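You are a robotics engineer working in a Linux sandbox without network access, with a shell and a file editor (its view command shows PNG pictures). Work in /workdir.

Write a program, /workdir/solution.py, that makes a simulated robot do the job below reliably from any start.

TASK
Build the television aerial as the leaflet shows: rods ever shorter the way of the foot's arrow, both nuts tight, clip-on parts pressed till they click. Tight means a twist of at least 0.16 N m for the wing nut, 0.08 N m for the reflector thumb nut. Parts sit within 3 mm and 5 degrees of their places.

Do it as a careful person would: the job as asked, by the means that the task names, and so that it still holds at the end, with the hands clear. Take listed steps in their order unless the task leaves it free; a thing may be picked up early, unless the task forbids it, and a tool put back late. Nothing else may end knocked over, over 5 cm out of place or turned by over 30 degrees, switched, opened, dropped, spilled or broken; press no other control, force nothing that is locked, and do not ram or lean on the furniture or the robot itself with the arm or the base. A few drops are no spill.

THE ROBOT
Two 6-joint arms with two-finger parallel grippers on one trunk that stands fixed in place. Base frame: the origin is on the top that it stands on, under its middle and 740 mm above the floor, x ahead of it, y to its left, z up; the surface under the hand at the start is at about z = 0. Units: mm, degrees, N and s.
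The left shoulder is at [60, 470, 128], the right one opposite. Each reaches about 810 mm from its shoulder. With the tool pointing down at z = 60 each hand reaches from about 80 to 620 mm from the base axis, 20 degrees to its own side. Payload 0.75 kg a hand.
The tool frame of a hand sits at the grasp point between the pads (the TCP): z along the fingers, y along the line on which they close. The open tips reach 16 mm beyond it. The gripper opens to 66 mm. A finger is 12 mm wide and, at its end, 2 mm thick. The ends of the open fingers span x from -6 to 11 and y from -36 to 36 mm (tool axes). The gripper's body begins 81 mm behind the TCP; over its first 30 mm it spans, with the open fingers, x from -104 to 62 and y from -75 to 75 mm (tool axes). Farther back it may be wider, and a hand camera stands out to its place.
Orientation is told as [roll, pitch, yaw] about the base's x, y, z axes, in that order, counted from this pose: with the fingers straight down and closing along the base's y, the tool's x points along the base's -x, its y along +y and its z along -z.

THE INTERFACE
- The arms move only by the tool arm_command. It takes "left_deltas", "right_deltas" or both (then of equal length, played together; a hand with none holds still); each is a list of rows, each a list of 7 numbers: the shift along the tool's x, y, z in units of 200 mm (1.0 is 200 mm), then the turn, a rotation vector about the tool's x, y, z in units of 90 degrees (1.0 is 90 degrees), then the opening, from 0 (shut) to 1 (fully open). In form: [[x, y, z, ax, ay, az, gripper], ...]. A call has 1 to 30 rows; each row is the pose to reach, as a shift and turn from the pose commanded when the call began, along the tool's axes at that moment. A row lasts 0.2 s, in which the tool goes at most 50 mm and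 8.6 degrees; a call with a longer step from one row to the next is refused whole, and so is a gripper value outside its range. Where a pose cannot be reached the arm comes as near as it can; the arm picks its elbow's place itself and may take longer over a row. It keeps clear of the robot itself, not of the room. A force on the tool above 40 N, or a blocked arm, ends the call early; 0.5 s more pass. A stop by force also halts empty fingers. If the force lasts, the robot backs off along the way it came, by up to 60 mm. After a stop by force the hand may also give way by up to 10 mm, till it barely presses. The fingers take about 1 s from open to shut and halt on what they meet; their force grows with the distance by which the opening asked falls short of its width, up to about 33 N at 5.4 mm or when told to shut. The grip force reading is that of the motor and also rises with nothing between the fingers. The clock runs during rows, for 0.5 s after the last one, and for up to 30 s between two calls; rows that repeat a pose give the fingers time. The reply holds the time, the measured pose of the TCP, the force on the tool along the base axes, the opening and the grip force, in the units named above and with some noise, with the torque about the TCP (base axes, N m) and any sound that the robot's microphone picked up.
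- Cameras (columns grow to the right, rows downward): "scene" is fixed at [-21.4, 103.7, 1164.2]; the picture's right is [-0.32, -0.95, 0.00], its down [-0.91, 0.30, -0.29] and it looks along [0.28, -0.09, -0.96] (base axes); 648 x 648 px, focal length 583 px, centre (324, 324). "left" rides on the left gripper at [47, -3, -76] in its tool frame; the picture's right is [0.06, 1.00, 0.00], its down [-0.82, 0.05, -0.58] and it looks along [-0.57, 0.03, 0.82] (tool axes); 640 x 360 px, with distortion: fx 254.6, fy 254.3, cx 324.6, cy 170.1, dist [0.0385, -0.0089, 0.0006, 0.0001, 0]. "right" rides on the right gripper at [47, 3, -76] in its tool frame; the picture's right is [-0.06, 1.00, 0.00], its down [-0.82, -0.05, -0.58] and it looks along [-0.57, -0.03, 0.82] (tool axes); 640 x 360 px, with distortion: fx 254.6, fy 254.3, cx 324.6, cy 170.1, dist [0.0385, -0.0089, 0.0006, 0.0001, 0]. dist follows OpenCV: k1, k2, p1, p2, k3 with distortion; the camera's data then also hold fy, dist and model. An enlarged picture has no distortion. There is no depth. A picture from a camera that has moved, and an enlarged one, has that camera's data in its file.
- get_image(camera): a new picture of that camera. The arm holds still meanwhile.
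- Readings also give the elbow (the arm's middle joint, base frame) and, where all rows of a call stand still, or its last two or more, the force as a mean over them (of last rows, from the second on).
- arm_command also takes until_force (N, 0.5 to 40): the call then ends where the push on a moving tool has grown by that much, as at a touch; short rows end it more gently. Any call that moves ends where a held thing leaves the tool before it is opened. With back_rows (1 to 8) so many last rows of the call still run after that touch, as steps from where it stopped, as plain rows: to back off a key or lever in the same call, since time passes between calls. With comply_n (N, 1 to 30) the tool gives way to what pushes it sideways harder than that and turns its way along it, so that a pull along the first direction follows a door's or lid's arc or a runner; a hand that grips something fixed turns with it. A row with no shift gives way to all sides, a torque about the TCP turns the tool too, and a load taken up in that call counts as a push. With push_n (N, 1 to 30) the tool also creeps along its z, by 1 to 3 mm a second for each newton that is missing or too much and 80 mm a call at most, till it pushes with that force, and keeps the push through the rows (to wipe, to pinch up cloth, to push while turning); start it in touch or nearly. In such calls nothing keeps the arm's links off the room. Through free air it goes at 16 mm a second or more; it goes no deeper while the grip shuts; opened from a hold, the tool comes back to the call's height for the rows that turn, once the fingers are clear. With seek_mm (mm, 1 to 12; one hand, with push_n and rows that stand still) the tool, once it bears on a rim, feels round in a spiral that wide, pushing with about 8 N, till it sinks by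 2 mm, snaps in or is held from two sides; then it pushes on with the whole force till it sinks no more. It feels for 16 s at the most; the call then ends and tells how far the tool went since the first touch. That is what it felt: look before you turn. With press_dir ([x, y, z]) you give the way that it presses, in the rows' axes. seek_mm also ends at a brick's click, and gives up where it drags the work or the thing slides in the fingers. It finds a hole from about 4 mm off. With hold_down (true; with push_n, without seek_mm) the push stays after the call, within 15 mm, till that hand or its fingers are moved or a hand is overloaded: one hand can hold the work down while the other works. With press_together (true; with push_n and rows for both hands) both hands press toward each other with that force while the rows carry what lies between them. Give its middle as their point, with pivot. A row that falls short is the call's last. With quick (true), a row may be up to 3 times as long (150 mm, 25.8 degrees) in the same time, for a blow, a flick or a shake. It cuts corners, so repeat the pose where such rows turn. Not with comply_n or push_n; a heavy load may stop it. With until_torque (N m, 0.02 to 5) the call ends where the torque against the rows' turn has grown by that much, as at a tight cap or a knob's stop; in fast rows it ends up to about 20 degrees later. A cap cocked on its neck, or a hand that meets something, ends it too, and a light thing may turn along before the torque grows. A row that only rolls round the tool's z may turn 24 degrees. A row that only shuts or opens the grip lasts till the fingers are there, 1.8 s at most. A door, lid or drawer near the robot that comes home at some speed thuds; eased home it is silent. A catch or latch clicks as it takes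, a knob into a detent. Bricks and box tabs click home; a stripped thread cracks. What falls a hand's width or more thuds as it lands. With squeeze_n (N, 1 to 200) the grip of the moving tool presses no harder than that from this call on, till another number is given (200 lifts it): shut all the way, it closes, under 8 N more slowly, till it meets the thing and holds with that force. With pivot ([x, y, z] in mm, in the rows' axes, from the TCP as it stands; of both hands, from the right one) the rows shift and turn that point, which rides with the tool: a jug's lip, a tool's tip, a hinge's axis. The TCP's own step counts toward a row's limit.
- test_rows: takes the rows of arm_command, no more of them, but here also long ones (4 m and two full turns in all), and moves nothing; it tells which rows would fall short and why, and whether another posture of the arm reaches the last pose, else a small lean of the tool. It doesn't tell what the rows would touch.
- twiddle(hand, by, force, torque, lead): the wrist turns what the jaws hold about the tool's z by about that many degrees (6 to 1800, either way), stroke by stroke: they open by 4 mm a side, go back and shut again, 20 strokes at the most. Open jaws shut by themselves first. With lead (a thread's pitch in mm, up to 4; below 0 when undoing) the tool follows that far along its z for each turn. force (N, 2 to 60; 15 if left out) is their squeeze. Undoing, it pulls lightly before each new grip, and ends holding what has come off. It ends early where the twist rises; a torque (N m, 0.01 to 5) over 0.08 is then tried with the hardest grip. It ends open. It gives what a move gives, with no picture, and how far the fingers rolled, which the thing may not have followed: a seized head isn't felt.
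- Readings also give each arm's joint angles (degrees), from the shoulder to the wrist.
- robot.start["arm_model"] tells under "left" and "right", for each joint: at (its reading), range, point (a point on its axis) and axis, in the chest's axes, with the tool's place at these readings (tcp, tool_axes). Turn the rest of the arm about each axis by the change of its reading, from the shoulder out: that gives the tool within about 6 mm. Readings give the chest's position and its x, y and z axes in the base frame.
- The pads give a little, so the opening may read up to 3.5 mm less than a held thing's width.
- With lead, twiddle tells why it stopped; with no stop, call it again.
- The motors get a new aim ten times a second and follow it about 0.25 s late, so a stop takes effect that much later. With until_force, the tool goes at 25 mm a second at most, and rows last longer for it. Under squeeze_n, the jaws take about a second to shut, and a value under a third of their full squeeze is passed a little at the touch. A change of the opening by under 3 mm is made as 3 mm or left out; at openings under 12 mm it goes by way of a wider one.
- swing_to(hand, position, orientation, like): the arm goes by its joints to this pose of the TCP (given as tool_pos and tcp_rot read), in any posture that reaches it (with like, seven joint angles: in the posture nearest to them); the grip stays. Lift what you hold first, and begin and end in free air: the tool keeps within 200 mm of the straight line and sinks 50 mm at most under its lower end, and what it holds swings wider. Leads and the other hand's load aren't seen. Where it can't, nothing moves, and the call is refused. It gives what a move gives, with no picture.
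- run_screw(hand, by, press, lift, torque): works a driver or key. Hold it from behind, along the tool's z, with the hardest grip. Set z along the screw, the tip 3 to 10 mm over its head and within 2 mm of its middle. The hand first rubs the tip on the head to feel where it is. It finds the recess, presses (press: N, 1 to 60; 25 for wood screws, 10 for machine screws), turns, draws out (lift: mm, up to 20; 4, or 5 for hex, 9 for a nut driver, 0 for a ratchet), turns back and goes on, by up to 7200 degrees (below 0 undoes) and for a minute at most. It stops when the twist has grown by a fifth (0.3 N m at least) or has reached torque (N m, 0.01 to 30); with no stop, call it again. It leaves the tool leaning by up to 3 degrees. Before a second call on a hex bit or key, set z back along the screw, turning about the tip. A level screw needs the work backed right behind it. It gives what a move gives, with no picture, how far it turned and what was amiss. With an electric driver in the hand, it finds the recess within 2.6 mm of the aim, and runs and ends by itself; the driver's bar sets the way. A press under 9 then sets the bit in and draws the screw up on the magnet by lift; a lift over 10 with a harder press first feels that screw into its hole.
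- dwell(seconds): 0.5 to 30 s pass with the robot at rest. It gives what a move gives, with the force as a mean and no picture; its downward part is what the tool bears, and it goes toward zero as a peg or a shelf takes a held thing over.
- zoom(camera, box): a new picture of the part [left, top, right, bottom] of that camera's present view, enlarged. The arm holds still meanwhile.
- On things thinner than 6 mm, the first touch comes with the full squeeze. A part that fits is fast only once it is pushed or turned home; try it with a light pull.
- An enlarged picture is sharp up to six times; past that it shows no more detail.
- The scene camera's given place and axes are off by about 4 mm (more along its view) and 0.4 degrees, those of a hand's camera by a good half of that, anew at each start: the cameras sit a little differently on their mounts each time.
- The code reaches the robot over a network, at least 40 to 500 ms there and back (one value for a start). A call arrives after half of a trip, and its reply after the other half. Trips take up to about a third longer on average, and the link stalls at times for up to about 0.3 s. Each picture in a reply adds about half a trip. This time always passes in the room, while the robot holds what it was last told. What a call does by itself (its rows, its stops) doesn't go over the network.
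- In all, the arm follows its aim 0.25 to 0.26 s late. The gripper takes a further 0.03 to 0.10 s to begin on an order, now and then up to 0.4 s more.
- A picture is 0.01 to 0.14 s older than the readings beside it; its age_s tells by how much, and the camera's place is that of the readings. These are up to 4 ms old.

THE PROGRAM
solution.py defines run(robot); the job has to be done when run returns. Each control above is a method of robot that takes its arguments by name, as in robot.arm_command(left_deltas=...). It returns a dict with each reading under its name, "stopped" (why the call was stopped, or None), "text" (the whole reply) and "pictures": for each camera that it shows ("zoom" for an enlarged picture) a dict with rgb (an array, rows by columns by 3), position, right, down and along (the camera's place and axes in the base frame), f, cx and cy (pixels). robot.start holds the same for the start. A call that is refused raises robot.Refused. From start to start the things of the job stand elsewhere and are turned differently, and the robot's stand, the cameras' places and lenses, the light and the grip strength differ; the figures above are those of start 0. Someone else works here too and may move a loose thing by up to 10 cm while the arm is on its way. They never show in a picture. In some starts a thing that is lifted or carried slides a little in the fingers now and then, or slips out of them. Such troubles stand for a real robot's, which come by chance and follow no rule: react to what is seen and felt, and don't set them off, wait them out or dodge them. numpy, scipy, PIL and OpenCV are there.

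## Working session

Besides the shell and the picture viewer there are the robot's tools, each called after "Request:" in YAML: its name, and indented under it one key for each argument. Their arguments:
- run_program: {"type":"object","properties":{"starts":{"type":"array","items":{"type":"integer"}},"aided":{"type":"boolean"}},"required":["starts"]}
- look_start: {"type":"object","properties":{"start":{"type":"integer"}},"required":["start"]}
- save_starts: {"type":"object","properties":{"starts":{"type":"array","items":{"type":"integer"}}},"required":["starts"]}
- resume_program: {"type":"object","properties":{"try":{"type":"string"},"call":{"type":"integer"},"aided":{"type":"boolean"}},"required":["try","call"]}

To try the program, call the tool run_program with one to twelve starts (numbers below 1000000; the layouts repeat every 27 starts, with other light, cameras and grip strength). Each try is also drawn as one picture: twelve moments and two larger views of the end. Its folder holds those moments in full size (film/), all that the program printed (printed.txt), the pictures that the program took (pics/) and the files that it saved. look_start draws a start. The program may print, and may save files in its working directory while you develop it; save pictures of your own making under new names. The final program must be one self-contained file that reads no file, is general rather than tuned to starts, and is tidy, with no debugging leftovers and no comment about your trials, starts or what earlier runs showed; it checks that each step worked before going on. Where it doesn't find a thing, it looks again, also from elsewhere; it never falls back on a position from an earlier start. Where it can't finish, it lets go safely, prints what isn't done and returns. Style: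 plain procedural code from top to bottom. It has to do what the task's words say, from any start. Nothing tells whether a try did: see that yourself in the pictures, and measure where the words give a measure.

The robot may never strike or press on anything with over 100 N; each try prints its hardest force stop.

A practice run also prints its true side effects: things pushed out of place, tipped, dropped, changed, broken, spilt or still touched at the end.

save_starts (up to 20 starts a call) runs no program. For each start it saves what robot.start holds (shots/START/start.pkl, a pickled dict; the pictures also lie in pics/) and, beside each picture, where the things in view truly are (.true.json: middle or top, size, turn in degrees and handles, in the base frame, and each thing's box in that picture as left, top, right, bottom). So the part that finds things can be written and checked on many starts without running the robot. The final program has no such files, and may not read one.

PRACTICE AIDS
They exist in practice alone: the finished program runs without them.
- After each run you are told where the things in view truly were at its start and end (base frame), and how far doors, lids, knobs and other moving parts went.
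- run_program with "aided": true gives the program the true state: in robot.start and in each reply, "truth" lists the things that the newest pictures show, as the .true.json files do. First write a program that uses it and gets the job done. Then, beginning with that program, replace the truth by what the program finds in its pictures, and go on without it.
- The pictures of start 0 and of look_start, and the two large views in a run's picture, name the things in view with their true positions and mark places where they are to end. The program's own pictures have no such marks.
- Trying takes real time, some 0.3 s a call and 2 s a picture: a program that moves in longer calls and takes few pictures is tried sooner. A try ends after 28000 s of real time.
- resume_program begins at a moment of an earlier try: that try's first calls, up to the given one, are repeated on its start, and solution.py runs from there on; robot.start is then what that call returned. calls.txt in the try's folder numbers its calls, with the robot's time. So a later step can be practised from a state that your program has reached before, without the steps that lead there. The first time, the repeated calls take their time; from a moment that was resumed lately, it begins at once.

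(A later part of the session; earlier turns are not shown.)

```bash
cd /workdir; python3 -c "
from PIL import Image
for g in range(2):
    W=Image.new('RGB',(648*3,648*2))
    for i in range(6):
        W.paste(Image.open(f'shots/{g*6+i}/pics/000_scene.png'),((i%3)*648,(i//3)*648))
    W.save(f'pics/m{g}.png')
"
python3 - <<'E'
import json
from collections import defaultdict
D=defaultdict(list)
for i in range(20):
    seen={}
    for c in ('scene','left','right'):
        for t in json.load(open(f'/workdir/shots/{i}/pics/000_{c}.true.json'))['things']:
            seen[t['name']]=t
    for n,t in seen.items(): D[n].append((i,t))
for n in D:
    print(n)
    for i,t in D[n]: print('  ',i,{k:v for k,v in t.items() if k not in('name','box')})
E
```

```text
aerial boom
   0 {'centre': [103.0, -77.0, 12.0], 'size': [420.0, 15.0, 24.0], 'yaw': -95.0, 'tilt': 0, 'foot_top_z': [0.0, 25.0]}
   1 {'centre': [205.0, 20.0, 20.0], 'size': [420.0, 15.0, 24.0], 'yaw': -90.0, 'tilt': 0, 'foot_top_z': [8.0, 33.0]}
   2 {'centre': [151.0, -44.0, 8.0], 'size': [420.0, 15.0, 24.0], 'yaw': 91.0, 'tilt': 90, 'foot_top_z': [0.0, 15.0]}
   3 {'centre': [205.0, 20.0, 20.0], 'size': [420.0, 15.0, 24.0], 'yaw': -90.0, 'tilt': 0, 'foot_top_z': [8.0, 33.0]}
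   4 {'centre': [180.0, -2.0, 20.0], 'size': [420.0, 15.0, 24.0], 'yaw': 119.0, 'tilt': 0, 'foot_top_z': [8.0, 33.0]}
   5 {'centre': [205.0, -80.0, 20.0], 'size': [420.0, 15.0, 24.0], 'yaw': -90.0, 'tilt': 0, 'foot_top_z': [8.0, 33.0]}
   6 {'centre': [205.0, -80.0, 20.0], 'size': [420.0, 15.0, 24.0], 'yaw': -90.0, 'tilt': 0, 'foot_top_z': [8.0, 33.0]}
   7 {'centre': [233.0, -122.0, 20.0], 'size': [420.0, 15.0, 24.0], 'yaw': 95.0, 'tilt': 0, 'foot_top_z': [8.0, 33.0]}
   8 {'centre': [242.0, 92.0, 20.0], 'size': [420.0, 15.0, 24.0], 'yaw': 88.0, 'tilt': 0, 'foot_top_z': [8.0, 33.0]}
   9 {'centre': [205.0, -80.0, 20.0], 'size': [420.0, 15.0, 24.0], 'yaw': -90.0, 'tilt': 0, 'foot_top_z': [8.0, 33.0]}
   10 {'centre': [137.0, -128.0, 17.0], 'size': [420.0, 15.0, 24.0], 'yaw': -77.0, 'tilt': 5, 'foot_top_z': [0.0, 34.0]}
   11 {'centre': [132.0, -210.0, 17.0], 'size': [420.0, 15.0, 24.0], 'yaw': -80.0, 'tilt': 6, 'foot_top_z': [0.0, 33.0]}
   12 {'centre': [205.0, 20.0, 20.0], 'size': [420.0, 15.0, 24.0], 'yaw': -90.0, 'tilt': 0, 'foot_top_z': [8.0, 33.0]}
   13 {'centre': [218.0, 17.0, 20.0], 'size': [420.0, 15.0, 24.0], 'yaw': -96.0, 'tilt': 0, 'foot_top_z': [8.0, 33.0]}
   14 {'centre': [205.0, -80.0, 20.0], 'size': [420.0, 15.0, 24.0], 'yaw': -90.0, 'tilt': 0, 'foot_top_z': [8.0, 33.0]}
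   15 {'centre': [197.0, 209.0, 20.0], 'size': [420.0, 15.0, 24.0], 'yaw': -176.0, 'tilt': 0, 'foot_top_z': [8.0, 33.0]}
   16 {'centre': [172.0, -34.0, 20.0], 'size': [420.0, 15.0, 24.0], 'yaw': -83.0, 'tilt': 0, 'foot_top_z': [8.0, 33.0]}
   17 {'centre': [205.0, 20.0, 20.0], 'size': [420.0, 15.0, 24.0], 'yaw': -90.0, 'tilt': 0, 'foot_top_z': [8.0, 33.0]}
   18 {'centre': [228.0, -92.0, 20.0], 'size': [420.0, 15.0, 24.0], 'yaw': 105.0, 'tilt': 0, 'foot_top_z': [8.0, 33.0]}
   19 {'centre': [205.0, 20.0, 20.0], 'size': [420.0, 15.0, 24.0], 'yaw': -90.0, 'tilt': 0, 'foot_top_z': [8.0, 33.0]}
boom clamp
   0 {'centre': [158.0, -344.0, 10.0], 'size': [30.0, 22.0, 11.0], 'yaw': 174.0, 'tilt': 17, 'foot_top_z': [0.0, 20.0]}
   1 {'centre': [113.0, -293.0, 6.0], 'size': [30.0, 22.0, 11.0], 'yaw': -138.0, 'tilt': 0, 'foot_top_z': [0.0, 11.0]}
   2 {'centre': [94.0, -282.0, 6.0], 'size': [30.0, 22.0, 11.0], 'yaw': -83.0, 'tilt': 0, 'foot_top_z': [0.0, 11.0]}
   3 {'centre': [266.0, -428.0, 9.0], 'size': [30.0, 22.0, 11.0], 'yaw': 156.0, 'tilt': 24, 'foot_top_z': [0.0, 19.0]}
   4 {'centre': [123.0, -227.0, 6.0], 'size': [30.0, 22.0, 11.0], 'yaw': -91.0, 'tilt': 0, 'foot_top_z': [0.0, 11.0]}
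   5 {'centre': [81.0, -340.0, 6.0], 'size': [30.0, 22.0, 11.0], 'yaw': 118.0, 'tilt': 0, 'foot_top_z': [0.0, 11.0]}
   6 {'centre': [260.0, -323.0, 14.0], 'size': [30.0, 22.0, 11.0], 'yaw': 77.0, 'tilt': 0, 'foot_top_z': [8.0, 19.0]}
   7 {'centre': [135.0, -308.0, 6.0], 'size': [30.0, 22.0, 11.0], 'yaw': -51.0, 'tilt': 0, 'foot_top_z': [0.0, 11.0]}
   8 {'centre': [229.0, -194.0, 14.0], 'size': [30.0, 22.0, 11.0], 'yaw': -153.0, 'tilt': 0, 'foot_top_z': [8.0, 19.0]}
   9 {'centre': [193.0, -529.0, 9.0], 'size': [30.0, 22.0, 11.0], 'yaw': -35.0, 'tilt': 24, 'foot_top_z': [0.0, 19.0]}
   10 {'centre': [231.0, -434.0, 6.0], 'size': [30.0, 22.0, 11.0], 'yaw': -174.0, 'tilt': 0, 'foot_top_z': [0.0, 11.0]}
   12 {'centre': [246.0, -429.0, 11.0], 'size': [30.0, 22.0, 11.0], 'yaw': 58.0, 'tilt': 18, 'foot_top_z': [0.0, 22.0]}
   13 {'centre': [163.0, -235.0, 9.0], 'size': [30.0, 22.0, 11.0], 'yaw': 81.0, 'tilt': 24, 'foot_top_z': [0.0, 19.0]}
   14 {'centre': [220.0, -527.0, 11.0], 'size': [30.0, 22.0, 11.0], 'yaw': 89.0, 'tilt': 22, 'foot_top_z': [0.0, 22.0]}
   15 {'centre': [60.0, -183.0, 6.0], 'size': [30.0, 22.0, 11.0], 'yaw': -47.0, 'tilt': 0, 'foot_top_z': [0.0, 11.0]}
   16 {'centre': [141.0, -318.0, 6.0], 'size': [30.0, 22.0, 11.0], 'yaw': -117.0, 'tilt': 0, 'foot_top_z': [0.0, 11.0]}
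   17 {'centre': [91.0, -182.0, 6.0], 'size': [30.0, 22.0, 11.0], 'yaw': -123.0, 'tilt': 0, 'foot_top_z': [0.0, 11.0]}
   18 {'centre': [250.0, -340.0, 14.0], 'size': [30.0, 22.0, 11.0], 'yaw': -59.0, 'tilt': 0, 'foot_top_z': [8.0, 19.0]}
   19 {'centre': [128.0, -186.0, 6.0], 'size': [30.0, 22.0, 11.0], 'yaw': -44.0, 'tilt': 0, 'foot_top_z': [0.0, 11.0]}
reflector grid
   0 {'centre': [411.0, 456.0, 58.0], 'size': [50.0, 250.0, 100.0], 'yaw': 97.0, 'tilt': 0, 'foot_top_z': [8.0, 108.0]}
   1 {'centre': [388.0, 418.0, 58.0], 'size': [50.0, 250.0, 100.0], 'yaw': -86.0, 'tilt': 0, 'foot_top_z': [8.0, 108.0]}
   2 {'centre': [360.0, 425.0, 58.0], 'size': [50.0, 250.0, 100.0], 'yaw': -90.0, 'tilt': 0, 'foot_top_z': [8.0, 108.0]}
   3 {'centre': [432.0, 458.0, 58.0], 'size': [50.0, 250.0, 100.0], 'yaw': 72.0, 'tilt': 0, 'foot_top_z': [8.0, 108.0]}
   4 {'centre': [473.0, 415.0, 58.0], 'size': [50.0, 250.0, 100.0], 'yaw': 90.0, 'tilt': 0, 'foot_top_z': [8.0, 108.0]}
   5 {'centre': [360.0, 325.0, 58.0], 'size': [50.0, 250.0, 100.0], 'yaw': -90.0, 'tilt': 0, 'foot_top_z': [8.0, 108.0]}
   6 {'centre': [360.0, 325.0, 58.0], 'size': [50.0, 250.0, 100.0], 'yaw': -90.0, 'tilt': 0, 'foot_top_z': [8.0, 108.0]}
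   7 {'centre': [360.0, 325.0, 58.0], 'size': [50.0, 250.0, 100.0], 'yaw': -90.0, 'tilt': 0, 'foot_top_z': [8.0, 108.0]}
   8 {'centre': [317.0, 434.0, 58.0], 'size': [50.0, 250.0, 100.0], 'yaw': 101.0, 'tilt': 0, 'foot_top_z': [8.0, 108.0]}
   9 {'centre': [360.0, 325.0, 58.0], 'size': [50.0, 250.0, 100.0], 'yaw': -90.0, 'tilt': 0, 'foot_top_z': [8.0, 108.0]}
   10 {'centre': [315.0, 464.0, 58.0], 'size': [50.0, 250.0, 100.0], 'yaw': -78.0, 'tilt': 0, 'foot_top_z': [8.0, 108.0]}
   11 {'centre': [360.0, 225.0, 58.0], 'size': [50.0, 250.0, 100.0], 'yaw': -90.0, 'tilt': 0, 'foot_top_z': [8.0, 108.0]}
   12 {'centre': [360.0, 425.0, 58.0], 'size': [50.0, 250.0, 100.0], 'yaw': -90.0, 'tilt': 0, 'foot_top_z': [8.0, 108.0]}
   13 {'centre': [360.0, 425.0, 58.0], 'size': [50.0, 250.0, 100.0], 'yaw': -90.0, 'tilt': 0, 'foot_top_z': [8.0, 108.0]}
   14 {'centre': [403.0, 315.0, 58.0], 'size': [50.0, 250.0, 100.0], 'yaw': -87.0, 'tilt': 0, 'foot_top_z': [8.0, 108.0]}
   15 {'centre': [360.0, 425.0, 58.0], 'size': [50.0, 250.0, 100.0], 'yaw': -90.0, 'tilt': 0, 'foot_top_z': [8.0, 108.0]}
   16 {'centre': [360.0, 425.0, 58.0], 'size': [50.0, 250.0, 100.0], 'yaw': -90.0, 'tilt': 0, 'foot_top_z': [8.0, 108.0]}
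   17 {'centre': [405.0, 448.0, 58.0], 'size': [50.0, 250.0, 100.0], 'yaw': 100.0, 'tilt': 0, 'foot_top_z': [8.0, 108.0]}
   18 {'centre': [360.0, 325.0, 58.0], 'size': [50.0, 250.0, 100.0], 'yaw': -90.0, 'tilt': 0, 'foot_top_z': [8.0, 108.0]}
   19 {'centre': [453.0, 443.0, 58.0], 'size': [50.0, 250.0, 100.0], 'yaw': 91.0, 'tilt': 0, 'foot_top_z': [8.0, 108.0]}
balun board
   0 {'centre': [400.0, 285.0, 24.0], 'size': [31.0, 37.0, 31.0], 'yaw': -90.0, 'tilt': 0, 'foot_top_z': [8.0, 39.0]}
   1 {'centre': [400.0, 285.0, 24.0], 'size': [31.0, 37.0, 31.0], 'yaw': -90.0, 'tilt': 0, 'foot_top_z': [8.0, 39.0]}
   2 {'centre': [448.0, 264.0, 24.0], 'size': [31.0, 37.0, 31.0], 'yaw': -107.0, 'tilt': 0, 'foot_top_z': [8.0, 39.0]}
   3 {'centre': [380.0, 265.0, 24.0], 'size': [31.0, 37.0, 31.0], 'yaw': -14.0, 'tilt': 0, 'foot_top_z': [8.0, 39.0]}
   4 {'centre': [520.0, 350.0, 21.0], 'size': [31.0, 37.0, 31.0], 'yaw': -138.0, 'tilt': 15, 'foot_top_z': [0.0, 42.0]}
   5 {'centre': [408.0, 170.0, 24.0], 'size': [31.0, 37.0, 31.0], 'yaw': -133.0, 'tilt': 0, 'foot_top_z': [8.0, 39.0]}
   6 {'centre': [405.0, 168.0, 24.0], 'size': [31.0, 37.0, 31.0], 'yaw': -127.0, 'tilt': 0, 'foot_top_z': [8.0, 39.0]}
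   7 {'centre': [415.0, 175.0, 24.0], 'size': [31.0, 37.0, 31.0], 'yaw': 105.0, 'tilt': 0, 'foot_top_z': [8.0, 39.0]}
   8 {'centre': [370.0, 278.0, 24.0], 'size': [31.0, 37.0, 31.0], 'yaw': -170.0, 'tilt': 0, 'foot_top_z': [8.0, 39.0]}
   9 {'centre': [523.0, 182.0, 21.0], 'size': [31.0, 37.0, 31.0], 'yaw': -139.0, 'tilt': 14, 'foot_top_z': [0.0, 42.0]}
   10 {'centre': [271.0, 244.0, 24.0], 'size': [31.0, 37.0, 31.0], 'yaw': -167.0, 'tilt': 0, 'foot_top_z': [8.0, 39.0]}
   11 {'centre': [474.0, 65.0, 24.0], 'size': [31.0, 37.0, 31.0], 'yaw': 38.0, 'tilt': 0, 'foot_top_z': [8.0, 39.0]}
   12 {'centre': [412.0, 265.0, 24.0], 'size': [31.0, 37.0, 31.0], 'yaw': -68.0, 'tilt': 0, 'foot_top_z': [8.0, 39.0]}
   13 {'centre': [445.0, 491.0, 21.0], 'size': [31.0, 37.0, 31.0], 'yaw': 178.0, 'tilt': 18, 'foot_top_z': [0.0, 41.0]}
   14 {'centre': [519.0, 187.0, 21.0], 'size': [31.0, 37.0, 31.0], 'yaw': 136.0, 'tilt': 16, 'foot_top_z': [0.0, 43.0]}
   15 {'centre': [400.0, 285.0, 24.0], 'size': [31.0, 37.0, 31.0], 'yaw': -90.0, 'tilt': 0, 'foot_top_z': [8.0, 39.0]}
   16 {'centre': [523.0, 374.0, 21.0], 'size': [31.0, 37.0, 31.0], 'yaw': 75.0, 'tilt': 15, 'foot_top_z': [0.0, 41.0]}
   17 {'centre': [428.0, 291.0, 24.0], 'size': [31.0, 37.0, 31.0], 'yaw': -37.0, 'tilt': 0, 'foot_top_z': [8.0, 39.0]}
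   18 {'centre': [383.0, 194.0, 24.0], 'size': [31.0, 37.0, 31.0], 'yaw': -84.0, 'tilt': 0, 'foot_top_z': [8.0, 39.0]}
   19 {'centre': [436.0, 251.0, 24.0], 'size': [31.0, 37.0, 31.0], 'yaw': 133.0, 'tilt': 0, 'foot_top_z': [8.0, 39.0]}
aerial mast
   0 {'centre': [151.0, 312.0, 15.0], 'size': [64.0, 22.0, 121.0], 'yaw': 7.0, 'tilt': 87, 'foot_top_z': [-5.0, 34.0]}
   1 {'centre': [168.0, 307.0, 18.0], 'size': [64.0, 22.0, 121.0], 'yaw': 142.0, 'tilt': 83, 'foot_top_z': [-4.0, 40.0]}
   2 {'centre': [146.0, 306.0, 16.0], 'size': [64.0, 22.0, 121.0], 'yaw': -72.0, 'tilt': 96, 'foot_top_z': [-2.0, 33.0]}
   3 {'centre': [180.0, 304.0, 19.0], 'size': [64.0, 22.0, 121.0], 'yaw': 167.0, 'tilt': 89, 'foot_top_z': [7.0, 30.0]}
   4 {'centre': [143.0, 318.0, 15.0], 'size': [64.0, 22.0, 121.0], 'yaw': -62.0, 'tilt': 96, 'foot_top_z': [-2.0, 33.0]}
   5 {'centre': [194.0, 261.0, 19.0], 'size': [64.0, 22.0, 121.0], 'yaw': -31.0, 'tilt': 89, 'foot_top_z': [7.0, 30.0]}
   6 {'centre': [132.0, 197.0, 16.0], 'size': [64.0, 22.0, 121.0], 'yaw': 74.0, 'tilt': 85, 'foot_top_z': [-2.0, 33.0]}
   7 {'centre': [202.0, 292.0, 19.0], 'size': [64.0, 22.0, 121.0], 'yaw': -101.0, 'tilt': 89, 'foot_top_z': [7.0, 30.0]}
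   8 {'centre': [151.0, 304.0, 16.0], 'size': [64.0, 22.0, 121.0], 'yaw': 22.0, 'tilt': 86, 'foot_top_z': [-5.0, 36.0]}
   9 {'centre': [205.0, 271.0, 19.0], 'size': [64.0, 22.0, 121.0], 'yaw': -65.0, 'tilt': 89, 'foot_top_z': [7.0, 30.0]}
   10 {'centre': [174.0, 341.0, 18.0], 'size': [64.0, 22.0, 121.0], 'yaw': -33.0, 'tilt': 90, 'foot_top_z': [6.0, 31.0]}
   11 {'centre': [182.0, 143.0, 19.0], 'size': [64.0, 22.0, 121.0], 'yaw': 141.0, 'tilt': 89, 'foot_top_z': [7.0, 30.0]}
   12 {'centre': [121.0, 264.0, 14.0], 'size': [64.0, 22.0, 121.0], 'yaw': -73.0, 'tilt': 95, 'foot_top_z': [-1.0, 30.0]}
   13 {'centre': [139.0, 282.0, 15.0], 'size': [64.0, 22.0, 121.0], 'yaw': 27.0, 'tilt': 87, 'foot_top_z': [-5.0, 34.0]}
   14 {'centre': [149.0, 237.0, 16.0], 'size': [64.0, 22.0, 121.0], 'yaw': 52.0, 'tilt': 84, 'foot_top_z': [-2.0, 34.0]}
   15 {'centre': [206.0, 335.0, 19.0], 'size': [64.0, 22.0, 121.0], 'yaw': 113.0, 'tilt': 89, 'foot_top_z': [7.0, 30.0]}
   16 {'centre': [127.0, 295.0, 14.0], 'size': [64.0, 22.0, 121.0], 'yaw': 146.0, 'tilt': 87, 'foot_top_z': [-4.0, 32.0]}
   17 {'centre': [177.0, 280.0, 18.0], 'size': [64.0, 22.0, 121.0], 'yaw': -134.0, 'tilt': 90, 'foot_top_z': [6.0, 30.0]}
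   18 {'centre': [139.0, 184.0, 14.0], 'size': [64.0, 22.0, 121.0], 'yaw': 3.0, 'tilt': 88, 'foot_top_z': [-4.0, 32.0]}
   19 {'centre': [151.0, 288.0, 16.0], 'size': [64.0, 22.0, 121.0], 'yaw': -126.0, 'tilt': 97, 'foot_top_z': [-2.0, 35.0]}
wing nut
   0 {'centre': [229.0, -373.0, 15.0], 'size': [36.0, 14.0, 17.0], 'yaw': 19.0, 'tilt': 90, 'foot_top_z': [8.0, 22.0]}
   1 {'centre': [213.0, -397.0, 15.0], 'size': [36.0, 14.0, 17.0], 'yaw': 169.0, 'tilt': 90, 'foot_top_z': [8.0, 22.0]}
   2 {'centre': [261.0, -278.0, 15.0], 'size': [36.0, 14.0, 17.0], 'yaw': 120.0, 'tilt': 90, 'foot_top_z': [8.0, 22.0]}
   3 {'centre': [503.0, -283.0, 15.0], 'size': [36.0, 14.0, 17.0], 'yaw': 176.0, 'tilt': 90, 'foot_top_z': [8.0, 22.0]}
   4 {'centre': [183.0, -364.0, 15.0], 'size': [36.0, 14.0, 17.0], 'yaw': -170.0, 'tilt': 90, 'foot_top_z': [8.0, 22.0]}
   5 {'centre': [237.0, -383.0, 15.0], 'size': [36.0, 14.0, 17.0], 'yaw': -171.0, 'tilt': 90, 'foot_top_z': [8.0, 22.0]}
   6 {'centre': [175.0, -372.0, 15.0], 'size': [36.0, 14.0, 17.0], 'yaw': -128.0, 'tilt': 90, 'foot_top_z': [8.0, 22.0]}
   7 {'centre': [249.0, -374.0, 15.0], 'size': [36.0, 14.0, 17.0], 'yaw': 38.0, 'tilt': 90, 'foot_top_z': [8.0, 22.0]}
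   8 {'centre': [237.0, -303.0, 15.0], 'size': [36.0, 14.0, 17.0], 'yaw': -63.0, 'tilt': 90, 'foot_top_z': [8.0, 22.0]}
   9 {'centre': [256.0, -374.0, 15.0], 'size': [36.0, 14.0, 17.0], 'yaw': 146.0, 'tilt': 90, 'foot_top_z': [8.0, 22.0]}
   10 {'centre': [251.0, -342.0, 15.0], 'size': [36.0, 14.0, 17.0], 'yaw': -180.0, 'tilt': 90, 'foot_top_z': [8.0, 22.0]}
   11 {'centre': [213.0, -593.0, 15.0], 'size': [36.0, 14.0, 17.0], 'yaw': 101.0, 'tilt': 90, 'foot_top_z': [8.0, 22.0]}
   12 {'centre': [259.0, -257.0, 15.0], 'size': [36.0, 14.0, 17.0], 'yaw': -115.0, 'tilt': 90, 'foot_top_z': [8.0, 22.0]}
   13 {'centre': [193.0, -387.0, 15.0], 'size': [36.0, 14.0, 17.0], 'yaw': 25.0, 'tilt': 90, 'foot_top_z': [8.0, 22.0]}
   14 {'centre': [266.0, -479.0, 15.0], 'size': [36.0, 14.0, 17.0], 'yaw': -16.0, 'tilt': 90, 'foot_top_z': [8.0, 22.0]}
   15 {'centre': [199.0, -252.0, 15.0], 'size': [36.0, 14.0, 17.0], 'yaw': -34.0, 'tilt': 90, 'foot_top_z': [8.0, 22.0]}
   16 {'centre': [238.0, -410.0, 15.0], 'size': [36.0, 14.0, 17.0], 'yaw': 42.0, 'tilt': 90, 'foot_top_z': [8.0, 22.0]}
   17 {'centre': [180.0, -366.0, 15.0], 'size': [36.0, 14.0, 17.0], 'yaw': -53.0, 'tilt': 90, 'foot_top_z': [8.0, 22.0]}
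   18 {'centre': [171.0, -373.0, 15.0], 'size': [36.0, 14.0, 17.0], 'yaw': -176.0, 'tilt': 90, 'foot_top_z': [8.0, 22.0]}
   19 {'centre': [225.0, -250.0, 15.0], 'size': [36.0, 14.0, 17.0], 'yaw': -92.0, 'tilt': 90, 'foot_top_z': [8.0, 22.0]}
red aerial rod
   0 {'centre': [385.0, -330.0, 21.0], 'size': [14.0, 200.0, 25.0], 'yaw': -90.0, 'tilt': 0, 'foot_top_z': [8.0, 33.0]}
   1 {'centre': [385.0, -330.0, 21.0], 'size': [14.0, 200.0, 25.0], 'yaw': -90.0, 'tilt': 0, 'foot_top_z': [8.0, 33.0]}
   2 {'centre': [224.0, -334.0, 15.0], 'size': [14.0, 200.0, 25.0], 'yaw': -5.0, 'tilt': 90, 'foot_top_z': [8.0, 22.0]}
   3 {'centre': [407.0, -335.0, 15.0], 'size': [14.0, 200.0, 25.0], 'yaw': -3.0, 'tilt': 90, 'foot_top_z': [8.0, 22.0]}
   4 {'centre': [385.0, -330.0, 21.0], 'size': [14.0, 200.0, 25.0], 'yaw': -90.0, 'tilt': 0, 'foot_top_z': [8.0, 33.0]}
   5 {'centre': [385.0, -430.0, 21.0], 'size': [14.0, 200.0, 25.0], 'yaw': -90.0, 'tilt': 0, 'foot_top_z': [8.0, 33.0]}
< truncated lines 133-208 >
...tilt': 0, 'foot_top_z': [8.0, 33.0]}
   19 {'centre': [61.0, -302.0, 7.0], 'size': [14.0, 164.0, 25.0], 'yaw': -66.0, 'tilt': 90, 'foot_top_z': [0.0, 14.0]}
blue aerial rod
   0 {'centre': [385.0, -365.0, 21.0], 'size': [14.0, 152.0, 25.0], 'yaw': -90.0, 'tilt': 0, 'foot_top_z': [8.0, 33.0]}
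   1 {'centre': [385.0, -365.0, 21.0], 'size': [14.0, 152.0, 25.0], 'yaw': -90.0, 'tilt': 0, 'foot_top_z': [8.0, 33.0]}
   2 {'centre': [385.0, -365.0, 21.0], 'size': [14.0, 152.0, 25.0], 'yaw': -90.0, 'tilt': 0, 'foot_top_z': [8.0, 33.0]}
   3 {'centre': [385.0, -365.0, 21.0], 'size': [14.0, 152.0, 25.0], 'yaw': -90.0, 'tilt': 0, 'foot_top_z': [8.0, 33.0]}
   4 {'centre': [385.0, -365.0, 21.0], 'size': [14.0, 152.0, 25.0], 'yaw': -90.0, 'tilt': 0, 'foot_top_z': [8.0, 33.0]}
   5 {'centre': [385.0, -465.0, 21.0], 'size': [14.0, 152.0, 25.0], 'yaw': -90.0, 'tilt': 0, 'foot_top_z': [8.0, 33.0]}
   6 {'centre': [385.0, -465.0, 21.0], 'size': [14.0, 152.0, 25.0], 'yaw': -90.0, 'tilt': 0, 'foot_top_z': [8.0, 33.0]}
   7 {'centre': [385.0, -465.0, 21.0], 'size': [14.0, 152.0, 25.0], 'yaw': -90.0, 'tilt': 0, 'foot_top_z': [8.0, 33.0]}
   8 {'centre': [163.0, -257.0, 13.0], 'size': [14.0, 152.0, 25.0], 'yaw': -173.0, 'tilt': 121, 'foot_top_z': [0.0, 25.0]}
   9 {'centre': [385.0, -465.0, 21.0], 'size': [14.0, 152.0, 25.0], 'yaw': -90.0, 'tilt': 0, 'foot_top_z': [8.0, 33.0]}
   10 {'centre': [385.0, -365.0, 21.0], 'size': [14.0, 152.0, 25.0], 'yaw': -90.0, 'tilt': 0, 'foot_top_z': [8.0, 33.0]}
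   11 {'centre': [385.0, -565.0, 21.0], 'size': [14.0, 152.0, 25.0], 'yaw': -90.0, 'tilt': 0, 'foot_top_z': [8.0, 33.0]}
   12 {'centre': [385.0, -365.0, 21.0], 'size': [14.0, 152.0, 25.0], 'yaw': -90.0, 'tilt': 0, 'foot_top_z': [8.0, 33.0]}
   13 {'centre': [472.0, -340.0, 15.0], 'size': [14.0, 152.0, 25.0], 'yaw': -96.0, 'tilt': 90, 'foot_top_z': [8.0, 22.0]}
   14 {'centre': [385.0, -465.0, 21.0], 'size': [14.0, 152.0, 25.0], 'yaw': -90.0, 'tilt': 0, 'foot_top_z': [8.0, 33.0]}
   15 {'centre': [385.0, -365.0, 21.0], 'size': [14.0, 152.0, 25.0], 'yaw': -90.0, 'tilt': 0, 'foot_top_z': [8.0, 33.0]}
   16 {'centre': [385.0, -365.0, 21.0], 'size': [14.0, 152.0, 25.0], 'yaw': -90.0, 'tilt': 0, 'foot_top_z': [8.0, 33.0]}
   17 {'centre': [385.0, -365.0, 21.0], 'size': [14.0, 152.0, 25.0], 'yaw': -90.0, 'tilt': 0, 'foot_top_z': [8.0, 33.0]}
   18 {'centre': [385.0, -465.0, 21.0], 'size': [14.0, 152.0, 25.0], 'yaw': -90.0, 'tilt': 0, 'foot_top_z': [8.0, 33.0]}
   19 {'centre': [385.0, -365.0, 21.0], 'size': [14.0, 152.0, 25.0], 'yaw': -90.0, 'tilt': 0, 'foot_top_z': [8.0, 33.0]}
white aerial rod
   0 {'centre': [385.0, -260.0, 21.0], 'size': [14.0, 140.0, 25.0], 'yaw': -90.0, 'tilt': 0, 'foot_top_z': [8.0, 33.0]}
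   1 {'centre': [385.0, -260.0, 21.0], 'size': [14.0, 140.0, 25.0], 'yaw': -90.0, 'tilt': 0, 'foot_top_z': [8.0, 33.0]}
   2 {'centre': [385.0, -260.0, 21.0], 'size': [14.0, 140.0, 25.0], 'yaw': -90.0, 'tilt': 0, 'foot_top_z': [8.0, 33.0]}
   3 {'centre': [385.0, -260.0, 21.0], 'size': [14.0, 140.0, 25.0], 'yaw': -90.0, 'tilt': 0, 'foot_top_z': [8.0, 33.0]}
   4 {'centre': [252.0, -334.0, 15.0], 'size': [14.0, 140.0, 25.0], 'yaw': 177.0, 'tilt': 90, 'foot_top_z': [8.0, 22.0]}
   5 {'centre': [385.0, -360.0, 21.0], 'size': [14.0, 140.0, 25.0], 'yaw': -90.0, 'tilt': 0, 'foot_top_z': [8.0, 33.0]}
   6 {'centre': [385.0, -360.0, 21.0], 'size': [14.0, 140.0, 25.0], 'yaw': -90.0, 'tilt': 0, 'foot_top_z': [8.0, 33.0]}
   7 {'centre': [385.0, -360.0, 21.0], 'size': [14.0, 140.0, 25.0], 'yaw': -90.0, 'tilt': 0, 'foot_top_z': [8.0, 33.0]}
   8 {'centre': [385.0, -260.0, 21.0], 'size': [14.0, 140.0, 25.0], 'yaw': -90.0, 'tilt': 0, 'foot_top_z': [8.0, 33.0]}
   9 {'centre': [385.0, -360.0, 21.0], 'size': [14.0, 140.0, 25.0], 'yaw': -90.0, 'tilt': 0, 'foot_top_z': [8.0, 33.0]}
   10 {'centre': [385.0, -260.0, 21.0], 'size': [14.0, 140.0, 25.0], 'yaw': -90.0, 'tilt': 0, 'foot_top_z': [8.0, 33.0]}
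   11 {'centre': [249.0, -459.0, 15.0], 'size': [14.0, 140.0, 25.0], 'yaw': 81.0, 'tilt': 90, 'foot_top_z': [8.0, 22.0]}
   12 {'centre': [385.0, -260.0, 21.0], 'size': [14.0, 140.0, 25.0], 'yaw': -90.0, 'tilt': 0, 'foot_top_z': [8.0, 33.0]}
   13 {'centre': [385.0, -260.0, 21.0], 'size': [14.0, 140.0, 25.0], 'yaw': -90.0, 'tilt': 0, 'foot_top_z': [8.0, 33.0]}
   14 {'centre': [385.0, -360.0, 21.0], 'size': [14.0, 140.0, 25.0], 'yaw': -90.0, 'tilt': 0, 'foot_top_z': [8.0, 33.0]}
   15 {'centre': [385.0, -260.0, 21.0], 'size': [14.0, 140.0, 25.0], 'yaw': -90.0, 'tilt': 0, 'foot_top_z': [8.0, 33.0]}
   16 {'centre': [357.0, -255.0, 15.0], 'size': [14.0, 140.0, 25.0], 'yaw': 177.0, 'tilt': 90, 'foot_top_z': [8.0, 22.0]}
   17 {'centre': [385.0, -260.0, 21.0], 'size': [14.0, 140.0, 25.0], 'yaw': -90.0, 'tilt': 0, 'foot_top_z': [8.0, 33.0]}
   18 {'centre': [410.0, -356.0, 15.0], 'size': [14.0, 140.0, 25.0], 'yaw': -2.0, 'tilt': 90, 'foot_top_z': [8.0, 22.0]}
   19 {'centre': [385.0, -260.0, 21.0], 'size': [14.0, 140.0, 25.0], 'yaw': -90.0, 'tilt': 0, 'foot_top_z': [8.0, 33.0]}
reflector thumb nut
   0 {'centre': [177.0, -306.0, 15.0], 'size': [16.0, 16.0, 14.0], 'yaw': -132.0, 'tilt': 0, 'foot_top_z': [8.0, 22.0]}
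   1 {'centre': [273.0, -269.0, 15.0], 'size': [16.0, 16.0, 14.0], 'yaw': 37.0, 'tilt': 0, 'foot_top_z': [8.0, 22.0]}
   2 {'centre': [157.0, -326.0, 7.0], 'size': [16.0, 16.0, 14.0], 'yaw': -94.0, 'tilt': 90, 'foot_top_z': [-3.0, 18.0]}
   3 {'centre': [219.0, -351.0, 15.0], 'size': [16.0, 16.0, 14.0], 'yaw': -18.0, 'tilt': 0, 'foot_top_z': [8.0, 22.0]}
   4 {'centre': [174.0, -299.0, 15.0], 'size': [16.0, 16.0, 14.0], 'yaw': 167.0, 'tilt': 0, 'foot_top_z': [8.0, 22.0]}
   5 {'centre': [177.0, -370.0, 15.0], 'size': [16.0, 16.0, 14.0], 'yaw': -180.0, 'tilt': 0, 'foot_top_z': [8.0, 22.0]}
   6 {'centre': [217.0, -384.0, 15.0], 'size': [16.0, 16.0, 14.0], 'yaw': -148.0, 'tilt': 0, 'foot_top_z': [8.0, 22.0]}
   7 {'centre': [194.0, -372.0, 15.0], 'size': [16.0, 16.0, 14.0], 'yaw': -76.0, 'tilt': 0, 'foot_top_z': [8.0, 22.0]}
   8 {'centre': [198.0, -460.0, 7.0], 'size': [16.0, 16.0, 14.0], 'yaw': 179.0, 'tilt': 90, 'foot_top_z': [-3.0, 18.0]}
   9 {'centre': [508.0, -378.0, 15.0], 'size': [16.0, 16.0, 14.0], 'yaw': -70.0, 'tilt': 0, 'foot_top_z': [8.0, 22.0]}
   10 {'centre': [232.0, -376.0, 15.0], 'size': [16.0, 16.0, 14.0], 'yaw': -155.0, 'tilt': 0, 'foot_top_z': [8.0, 22.0]}
   11 {'centre': [285.0, -561.0, 15.0], 'size': [16.0, 16.0, 14.0], 'yaw': 141.0, 'tilt': 0, 'foot_top_z': [8.0, 22.0]}
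   12 {'centre': [181.0, -333.0, 15.0], 'size': [16.0, 16.0, 14.0], 'yaw': 126.0, 'tilt': 0, 'foot_top_z': [8.0, 22.0]}
   13 {'centre': [264.0, -337.0, 15.0], 'size': [16.0, 16.0, 14.0], 'yaw': -90.0, 'tilt': 0, 'foot_top_z': [8.0, 22.0]}
   14 {'centre': [187.0, -424.0, 15.0], 'size': [16.0, 16.0, 14.0], 'yaw': -106.0, 'tilt': 0, 'foot_top_z': [8.0, 22.0]}
   15 {'centre': [173.0, -388.0, 15.0], 'size': [16.0, 16.0, 14.0], 'yaw': -164.0, 'tilt': 0, 'foot_top_z': [8.0, 22.0]}
   16 {'centre': [186.0, -401.0, 15.0], 'size': [16.0, 16.0, 14.0], 'yaw': 177.0, 'tilt': 0, 'foot_top_z': [8.0, 22.0]}
   17 {'centre': [217.0, -246.0, 15.0], 'size': [16.0, 16.0, 14.0], 'yaw': 59.0, 'tilt': 0, 'foot_top_z': [8.0, 22.0]}
   18 {'centre': [224.0, -519.0, 15.0], 'size': [16.0, 16.0, 14.0], 'yaw': 179.0, 'tilt': 0, 'foot_top_z': [8.0, 22.0]}
   19 {'centre': [247.0, -409.0, 15.0], 'size': [16.0, 16.0, 14.0], 'yaw': -87.0, 'tilt': 0, 'foot_top_z': [8.0, 22.0]}
dipole loop
   0 {'centre': [360.0, 350.0, 26.0], 'size': [38.0, 232.0, 36.0], 'yaw': -90.0, 'tilt': 0, 'foot_top_z': [8.0, 44.0]}
   1 {'centre': [360.0, 350.0, 26.0], 'size': [38.0, 232.0, 36.0], 'yaw': -90.0, 'tilt': 0, 'foot_top_z': [8.0, 44.0]}
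   2 {'centre': [360.0, 350.0, 26.0], 'size': [38.0, 232.0, 36.0], 'yaw': -90.0, 'tilt': 0, 'foot_top_z': [8.0, 44.0]}
   3 {'centre': [360.0, 350.0, 26.0], 'size': [38.0, 232.0, 36.0], 'yaw': -90.0, 'tilt': 0, 'foot_top_z': [8.0, 44.0]}
   4 {'centre': [360.0, 350.0, 26.0], 'size': [38.0, 232.0, 36.0], 'yaw': -90.0, 'tilt': 0, 'foot_top_z': [8.0, 44.0]}
   5 {'centre': [360.0, 250.0, 26.0], 'size': [38.0, 232.0, 36.0], 'yaw': -90.0, 'tilt': 0, 'foot_top_z': [8.0, 44.0]}
   6 {'centre': [360.0, 250.0, 26.0], 'size': [38.0, 232.0, 36.0], 'yaw': -90.0, 'tilt': 0, 'foot_top_z': [8.0, 44.0]}
   7 {'centre': [387.0, 245.0, 26.0], 'size': [38.0, 232.0, 36.0], 'yaw': -82.0, 'tilt': 0, 'foot_top_z': [8.0, 44.0]}
   8 {'centre': [360.0, 350.0, 26.0], 'size': [38.0, 232.0, 36.0], 'yaw': -90.0, 'tilt': 0, 'foot_top_z': [8.0, 44.0]}
   9 {'centre': [360.0, 250.0, 26.0], 'size': [38.0, 232.0, 36.0], 'yaw': -90.0, 'tilt': 0, 'foot_top_z': [8.0, 44.0]}
   10 {'centre': [360.0, 350.0, 26.0], 'size': [38.0, 232.0, 36.0], 'yaw': -90.0, 'tilt': 0, 'foot_top_z': [8.0, 44.0]}
   11 {'centre': [360.0, 150.0, 26.0], 'size': [38.0, 232.0, 36.0], 'yaw': -90.0, 'tilt': 0, 'foot_top_z': [8.0, 44.0]}
   12 {'centre': [360.0, 350.0, 26.0], 'size': [38.0, 232.0, 36.0], 'yaw': -90.0, 'tilt': 0, 'foot_top_z': [8.0, 44.0]}
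   13 {'centre': [360.0, 350.0, 26.0], 'size': [38.0, 232.0, 36.0], 'yaw': -90.0, 'tilt': 0, 'foot_top_z': [8.0, 44.0]}
   14 {'centre': [360.0, 250.0, 26.0], 'size': [38.0, 232.0, 36.0], 'yaw': -90.0, 'tilt': 0, 'foot_top_z': [8.0, 44.0]}
   15 {'centre': [360.0, 350.0, 26.0], 'size': [38.0, 232.0, 36.0], 'yaw': -90.0, 'tilt': 0, 'foot_top_z': [8.0, 44.0]}
   16 {'centre': [360.0, 350.0, 26.0], 'size': [38.0, 232.0, 36.0], 'yaw': -90.0, 'tilt': 0, 'foot_top_z': [8.0, 44.0]}
   17 {'centre': [360.0, 350.0, 26.0], 'size': [38.0, 232.0, 36.0], 'yaw': -90.0, 'tilt': 0, 'foot_top_z': [8.0, 44.0]}
   18 {'centre': [360.0, 250.0, 26.0], 'size': [38.0, 232.0, 36.0], 'yaw': -90.0, 'tilt': 0, 'foot_top_z': [8.0, 44.0]}
   19 {'centre': [360.0, 350.0, 26.0], 'size': [38.0, 232.0, 36.0], 'yaw': -90.0, 'tilt': 0, 'foot_top_z': [8.0, 44.0]}
grey dipole lid
   0 {'centre': [298.0, 257.0, 13.0], 'size': [43.0, 49.0, 10.0], 'yaw': -127.0, 'tilt': 0, 'foot_top_z': [8.0, 18.0]}
   1 {'centre': [315.0, 285.0, 13.0], 'size': [43.0, 49.0, 10.0], 'yaw': -90.0, 'tilt': 0, 'foot_top_z': [8.0, 18.0]}
   2 {'centre': [315.0, 285.0, 13.0], 'size': [43.0, 49.0, 10.0], 'yaw': -90.0, 'tilt': 0, 'foot_top_z': [8.0, 18.0]}
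   3 {'centre': [271.0, 258.0, 13.0], 'size': [43.0, 49.0, 10.0], 'yaw': -124.0, 'tilt': 0, 'foot_top_z': [8.0, 18.0]}
   4 {'centre': [391.0, 285.0, 13.0], 'size': [43.0, 49.0, 10.0], 'yaw': 3.0, 'tilt': 0, 'foot_top_z': [8.0, 18.0]}
   5 {'centre': [315.0, 185.0, 13.0], 'size': [43.0, 49.0, 10.0], 'yaw': -90.0, 'tilt': 0, 'foot_top_z': [8.0, 18.0]}
   6 {'centre': [281.0, 144.0, 13.0], 'size': [43.0, 49.0, 10.0], 'yaw': 78.0, 'tilt': 0, 'foot_top_z': [8.0, 18.0]}
   7 {'centre': [328.0, 160.0, 13.0], 'size': [43.0, 49.0, 10.0], 'yaw': 8.0, 'tilt': 0, 'foot_top_z': [8.0, 18.0]}
   8 {'centre': [315.0, 285.0, 13.0], 'size': [43.0, 49.0, 10.0], 'yaw': -90.0, 'tilt': 0, 'foot_top_z': [8.0, 18.0]}
   9 {'centre': [315.0, 185.0, 13.0], 'size': [43.0, 49.0, 10.0], 'yaw': -90.0, 'tilt': 0, 'foot_top_z': [8.0, 18.0]}
   10 {'centre': [335.0, 272.0, 13.0], 'size': [43.0, 49.0, 10.0], 'yaw': -75.0, 'tilt': 0, 'foot_top_z': [8.0, 18.0]}
   11 {'centre': [274.0, 59.0, 13.0], 'size': [43.0, 49.0, 10.0], 'yaw': -50.0, 'tilt': 0, 'foot_top_z': [8.0, 18.0]}
   12 {'centre': [334.0, 259.0, 13.0], 'size': [43.0, 49.0, 10.0], 'yaw': -176.0, 'tilt': 0, 'foot_top_z': [8.0, 18.0]}
   13 {'centre': [380.0, 267.0, 13.0], 'size': [43.0, 49.0, 10.0], 'yaw': 160.0, 'tilt': 0, 'foot_top_z': [8.0, 18.0]}
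   14 {'centre': [326.0, 167.0, 13.0], 'size': [43.0, 49.0, 10.0], 'yaw': -54.0, 'tilt': 0, 'foot_top_z': [8.0, 18.0]}
   15 {'centre': [315.0, 285.0, 13.0], 'size': [43.0, 49.0, 10.0], 'yaw': -90.0, 'tilt': 0, 'foot_top_z': [8.0, 18.0]}
   16 {'centre': [338.0, 258.0, 13.0], 'size': [43.0, 49.0, 10.0], 'yaw': -66.0, 'tilt': 0, 'foot_top_z': [8.0, 18.0]}
   17 {'centre': [315.0, 285.0, 13.0], 'size': [43.0, 49.0, 10.0], 'yaw': -90.0, 'tilt': 0, 'foot_top_z': [8.0, 18.0]}
   18 {'centre': [309.0, 165.0, 13.0], 'size': [43.0, 49.0, 10.0], 'yaw': -32.0, 'tilt': 0, 'foot_top_z': [8.0, 18.0]}
   19 {'centre': [315.0, 285.0, 13.0], 'size': [43.0, 49.0, 10.0], 'yaw': -90.0, 'tilt': 0, 'foot_top_z': [8.0, 18.0]}
red dust cap
   0 {'centre': [469.0, 307.0, 17.0], 'size': [16.0, 16.0, 17.0], 'yaw': 77.0, 'tilt': 0, 'foot_top_z': [8.0, 25.0]}
   2 {'centre': [265.0, 255.0, 17.0], 'size': [16.0, 16.0, 17.0], 'yaw': -2.0, 'tilt': 0, 'foot_top_z': [8.0, 25.0]}
   3 {'centre': [498.0, 354.0, 17.0], 'size': [16.0, 16.0, 17.0], 'yaw': -1.0, 'tilt': 0, 'foot_top_z': [8.0, 25.0]}
   4 {'centre': [481.0, 298.0, 17.0], 'size': [16.0, 16.0, 17.0], 'yaw': -57.0, 'tilt': 0, 'foot_top_z': [8.0, 25.0]}
   5 {'centre': [486.0, 181.0, 17.0], 'size': [16.0, 16.0, 17.0], 'yaw': -77.0, 'tilt': 0, 'foot_top_z': [8.0, 25.0]}
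   6 {'centre': [519.0, 270.0, 9.0], 'size': [16.0, 16.0, 17.0], 'yaw': -18.0, 'tilt': 0, 'foot_top_z': [0.0, 17.0]}
   9 {'centre': [319.0, 396.0, 7.0], 'size': [16.0, 16.0, 17.0], 'yaw': -180.0, 'tilt': 90, 'foot_top_z': [-3.0, 18.0]}
   11 {'centre': [452.0, 296.0, 7.0], 'size': [16.0, 16.0, 17.0], 'yaw': 179.0, 'tilt': 90, 'foot_top_z': [-3.0, 18.0]}
   12 {'centre': [526.0, 329.0, 7.0], 'size': [16.0, 16.0, 17.0], 'yaw': 86.0, 'tilt': 90, 'foot_top_z': [-3.0, 18.0]}
   13 {'centre': [491.0, 270.0, 17.0], 'size': [16.0, 16.0, 17.0], 'yaw': 70.0, 'tilt': 0, 'foot_top_z': [8.0, 25.0]}
   14 {'centre': [415.0, 152.0, 17.0], 'size': [16.0, 16.0, 17.0], 'yaw': 142.0, 'tilt': 0, 'foot_top_z': [8.0, 25.0]}
   15 {'centre': [521.0, 393.0, 7.0], 'size': [16.0, 16.0, 17.0], 'yaw': -90.0, 'tilt': 90, 'foot_top_z': [-3.0, 18.0]}
   16 {'centre': [498.0, 320.0, 17.0], 'size': [16.0, 16.0, 17.0], 'yaw': 11.0, 'tilt': 0, 'foot_top_z': [8.0, 25.0]}
   17 {'centre': [478.0, 274.0, 17.0], 'size': [16.0, 16.0, 17.0], 'yaw': -76.0, 'tilt': 0, 'foot_top_z': [8.0, 25.0]}
   18 {'centre': [435.0, 205.0, 17.0], 'size': [16.0, 16.0, 17.0], 'yaw': -135.0, 'tilt': 0, 'foot_top_z': [8.0, 25.0]}
   19 {'centre': [488.0, 285.0, 17.0], 'size': [16.0, 16.0, 17.0], 'yaw': 66.0, 'tilt': 0, 'foot_top_z': [8.0, 25.0]}
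aerial foot
   1 {'centre': [365.0, 30.0, 28.0], 'size': [240.0, 110.0, 40.0], 'yaw': -90.0, 'tilt': 0, 'foot_top_z': [8.0, 48.0]}
   7 {'centre': [365.0, -70.0, 28.0], 'size': [240.0, 110.0, 40.0], 'yaw': -90.0, 'tilt': 0, 'foot_top_z': [8.0, 48.0]}
   8 {'centre': [365.0, 30.0, 28.0], 'size': [240.0, 110.0, 40.0], 'yaw': -90.0, 'tilt': 0, 'foot_top_z': [8.0, 48.0]}
white lead plug
   10 {'centre': [434.0, -493.0, 13.0], 'size': [9.0, 27.0, 20.0], 'yaw': 179.0, 'tilt': 90, 'foot_top_z': [8.0, 17.0]}
yellow cloth
   11 {'centre': [320.0, 434.0, 20.0], 'corners': [[227.0, 503.0, 1.0], [247.0, 402.0, 9.0], [383.0, 339.0, 1.0], [362.0, 513.0, 22.0]], 'top_z': 58.0, 'own_corners': [[227.0, 503.0, 1.0], [262.0, 402.0, 1.0], [383.0, 339.0, 1.0], [313.0, 520.0, 18.0]], 'lies_open': 0.22}
```

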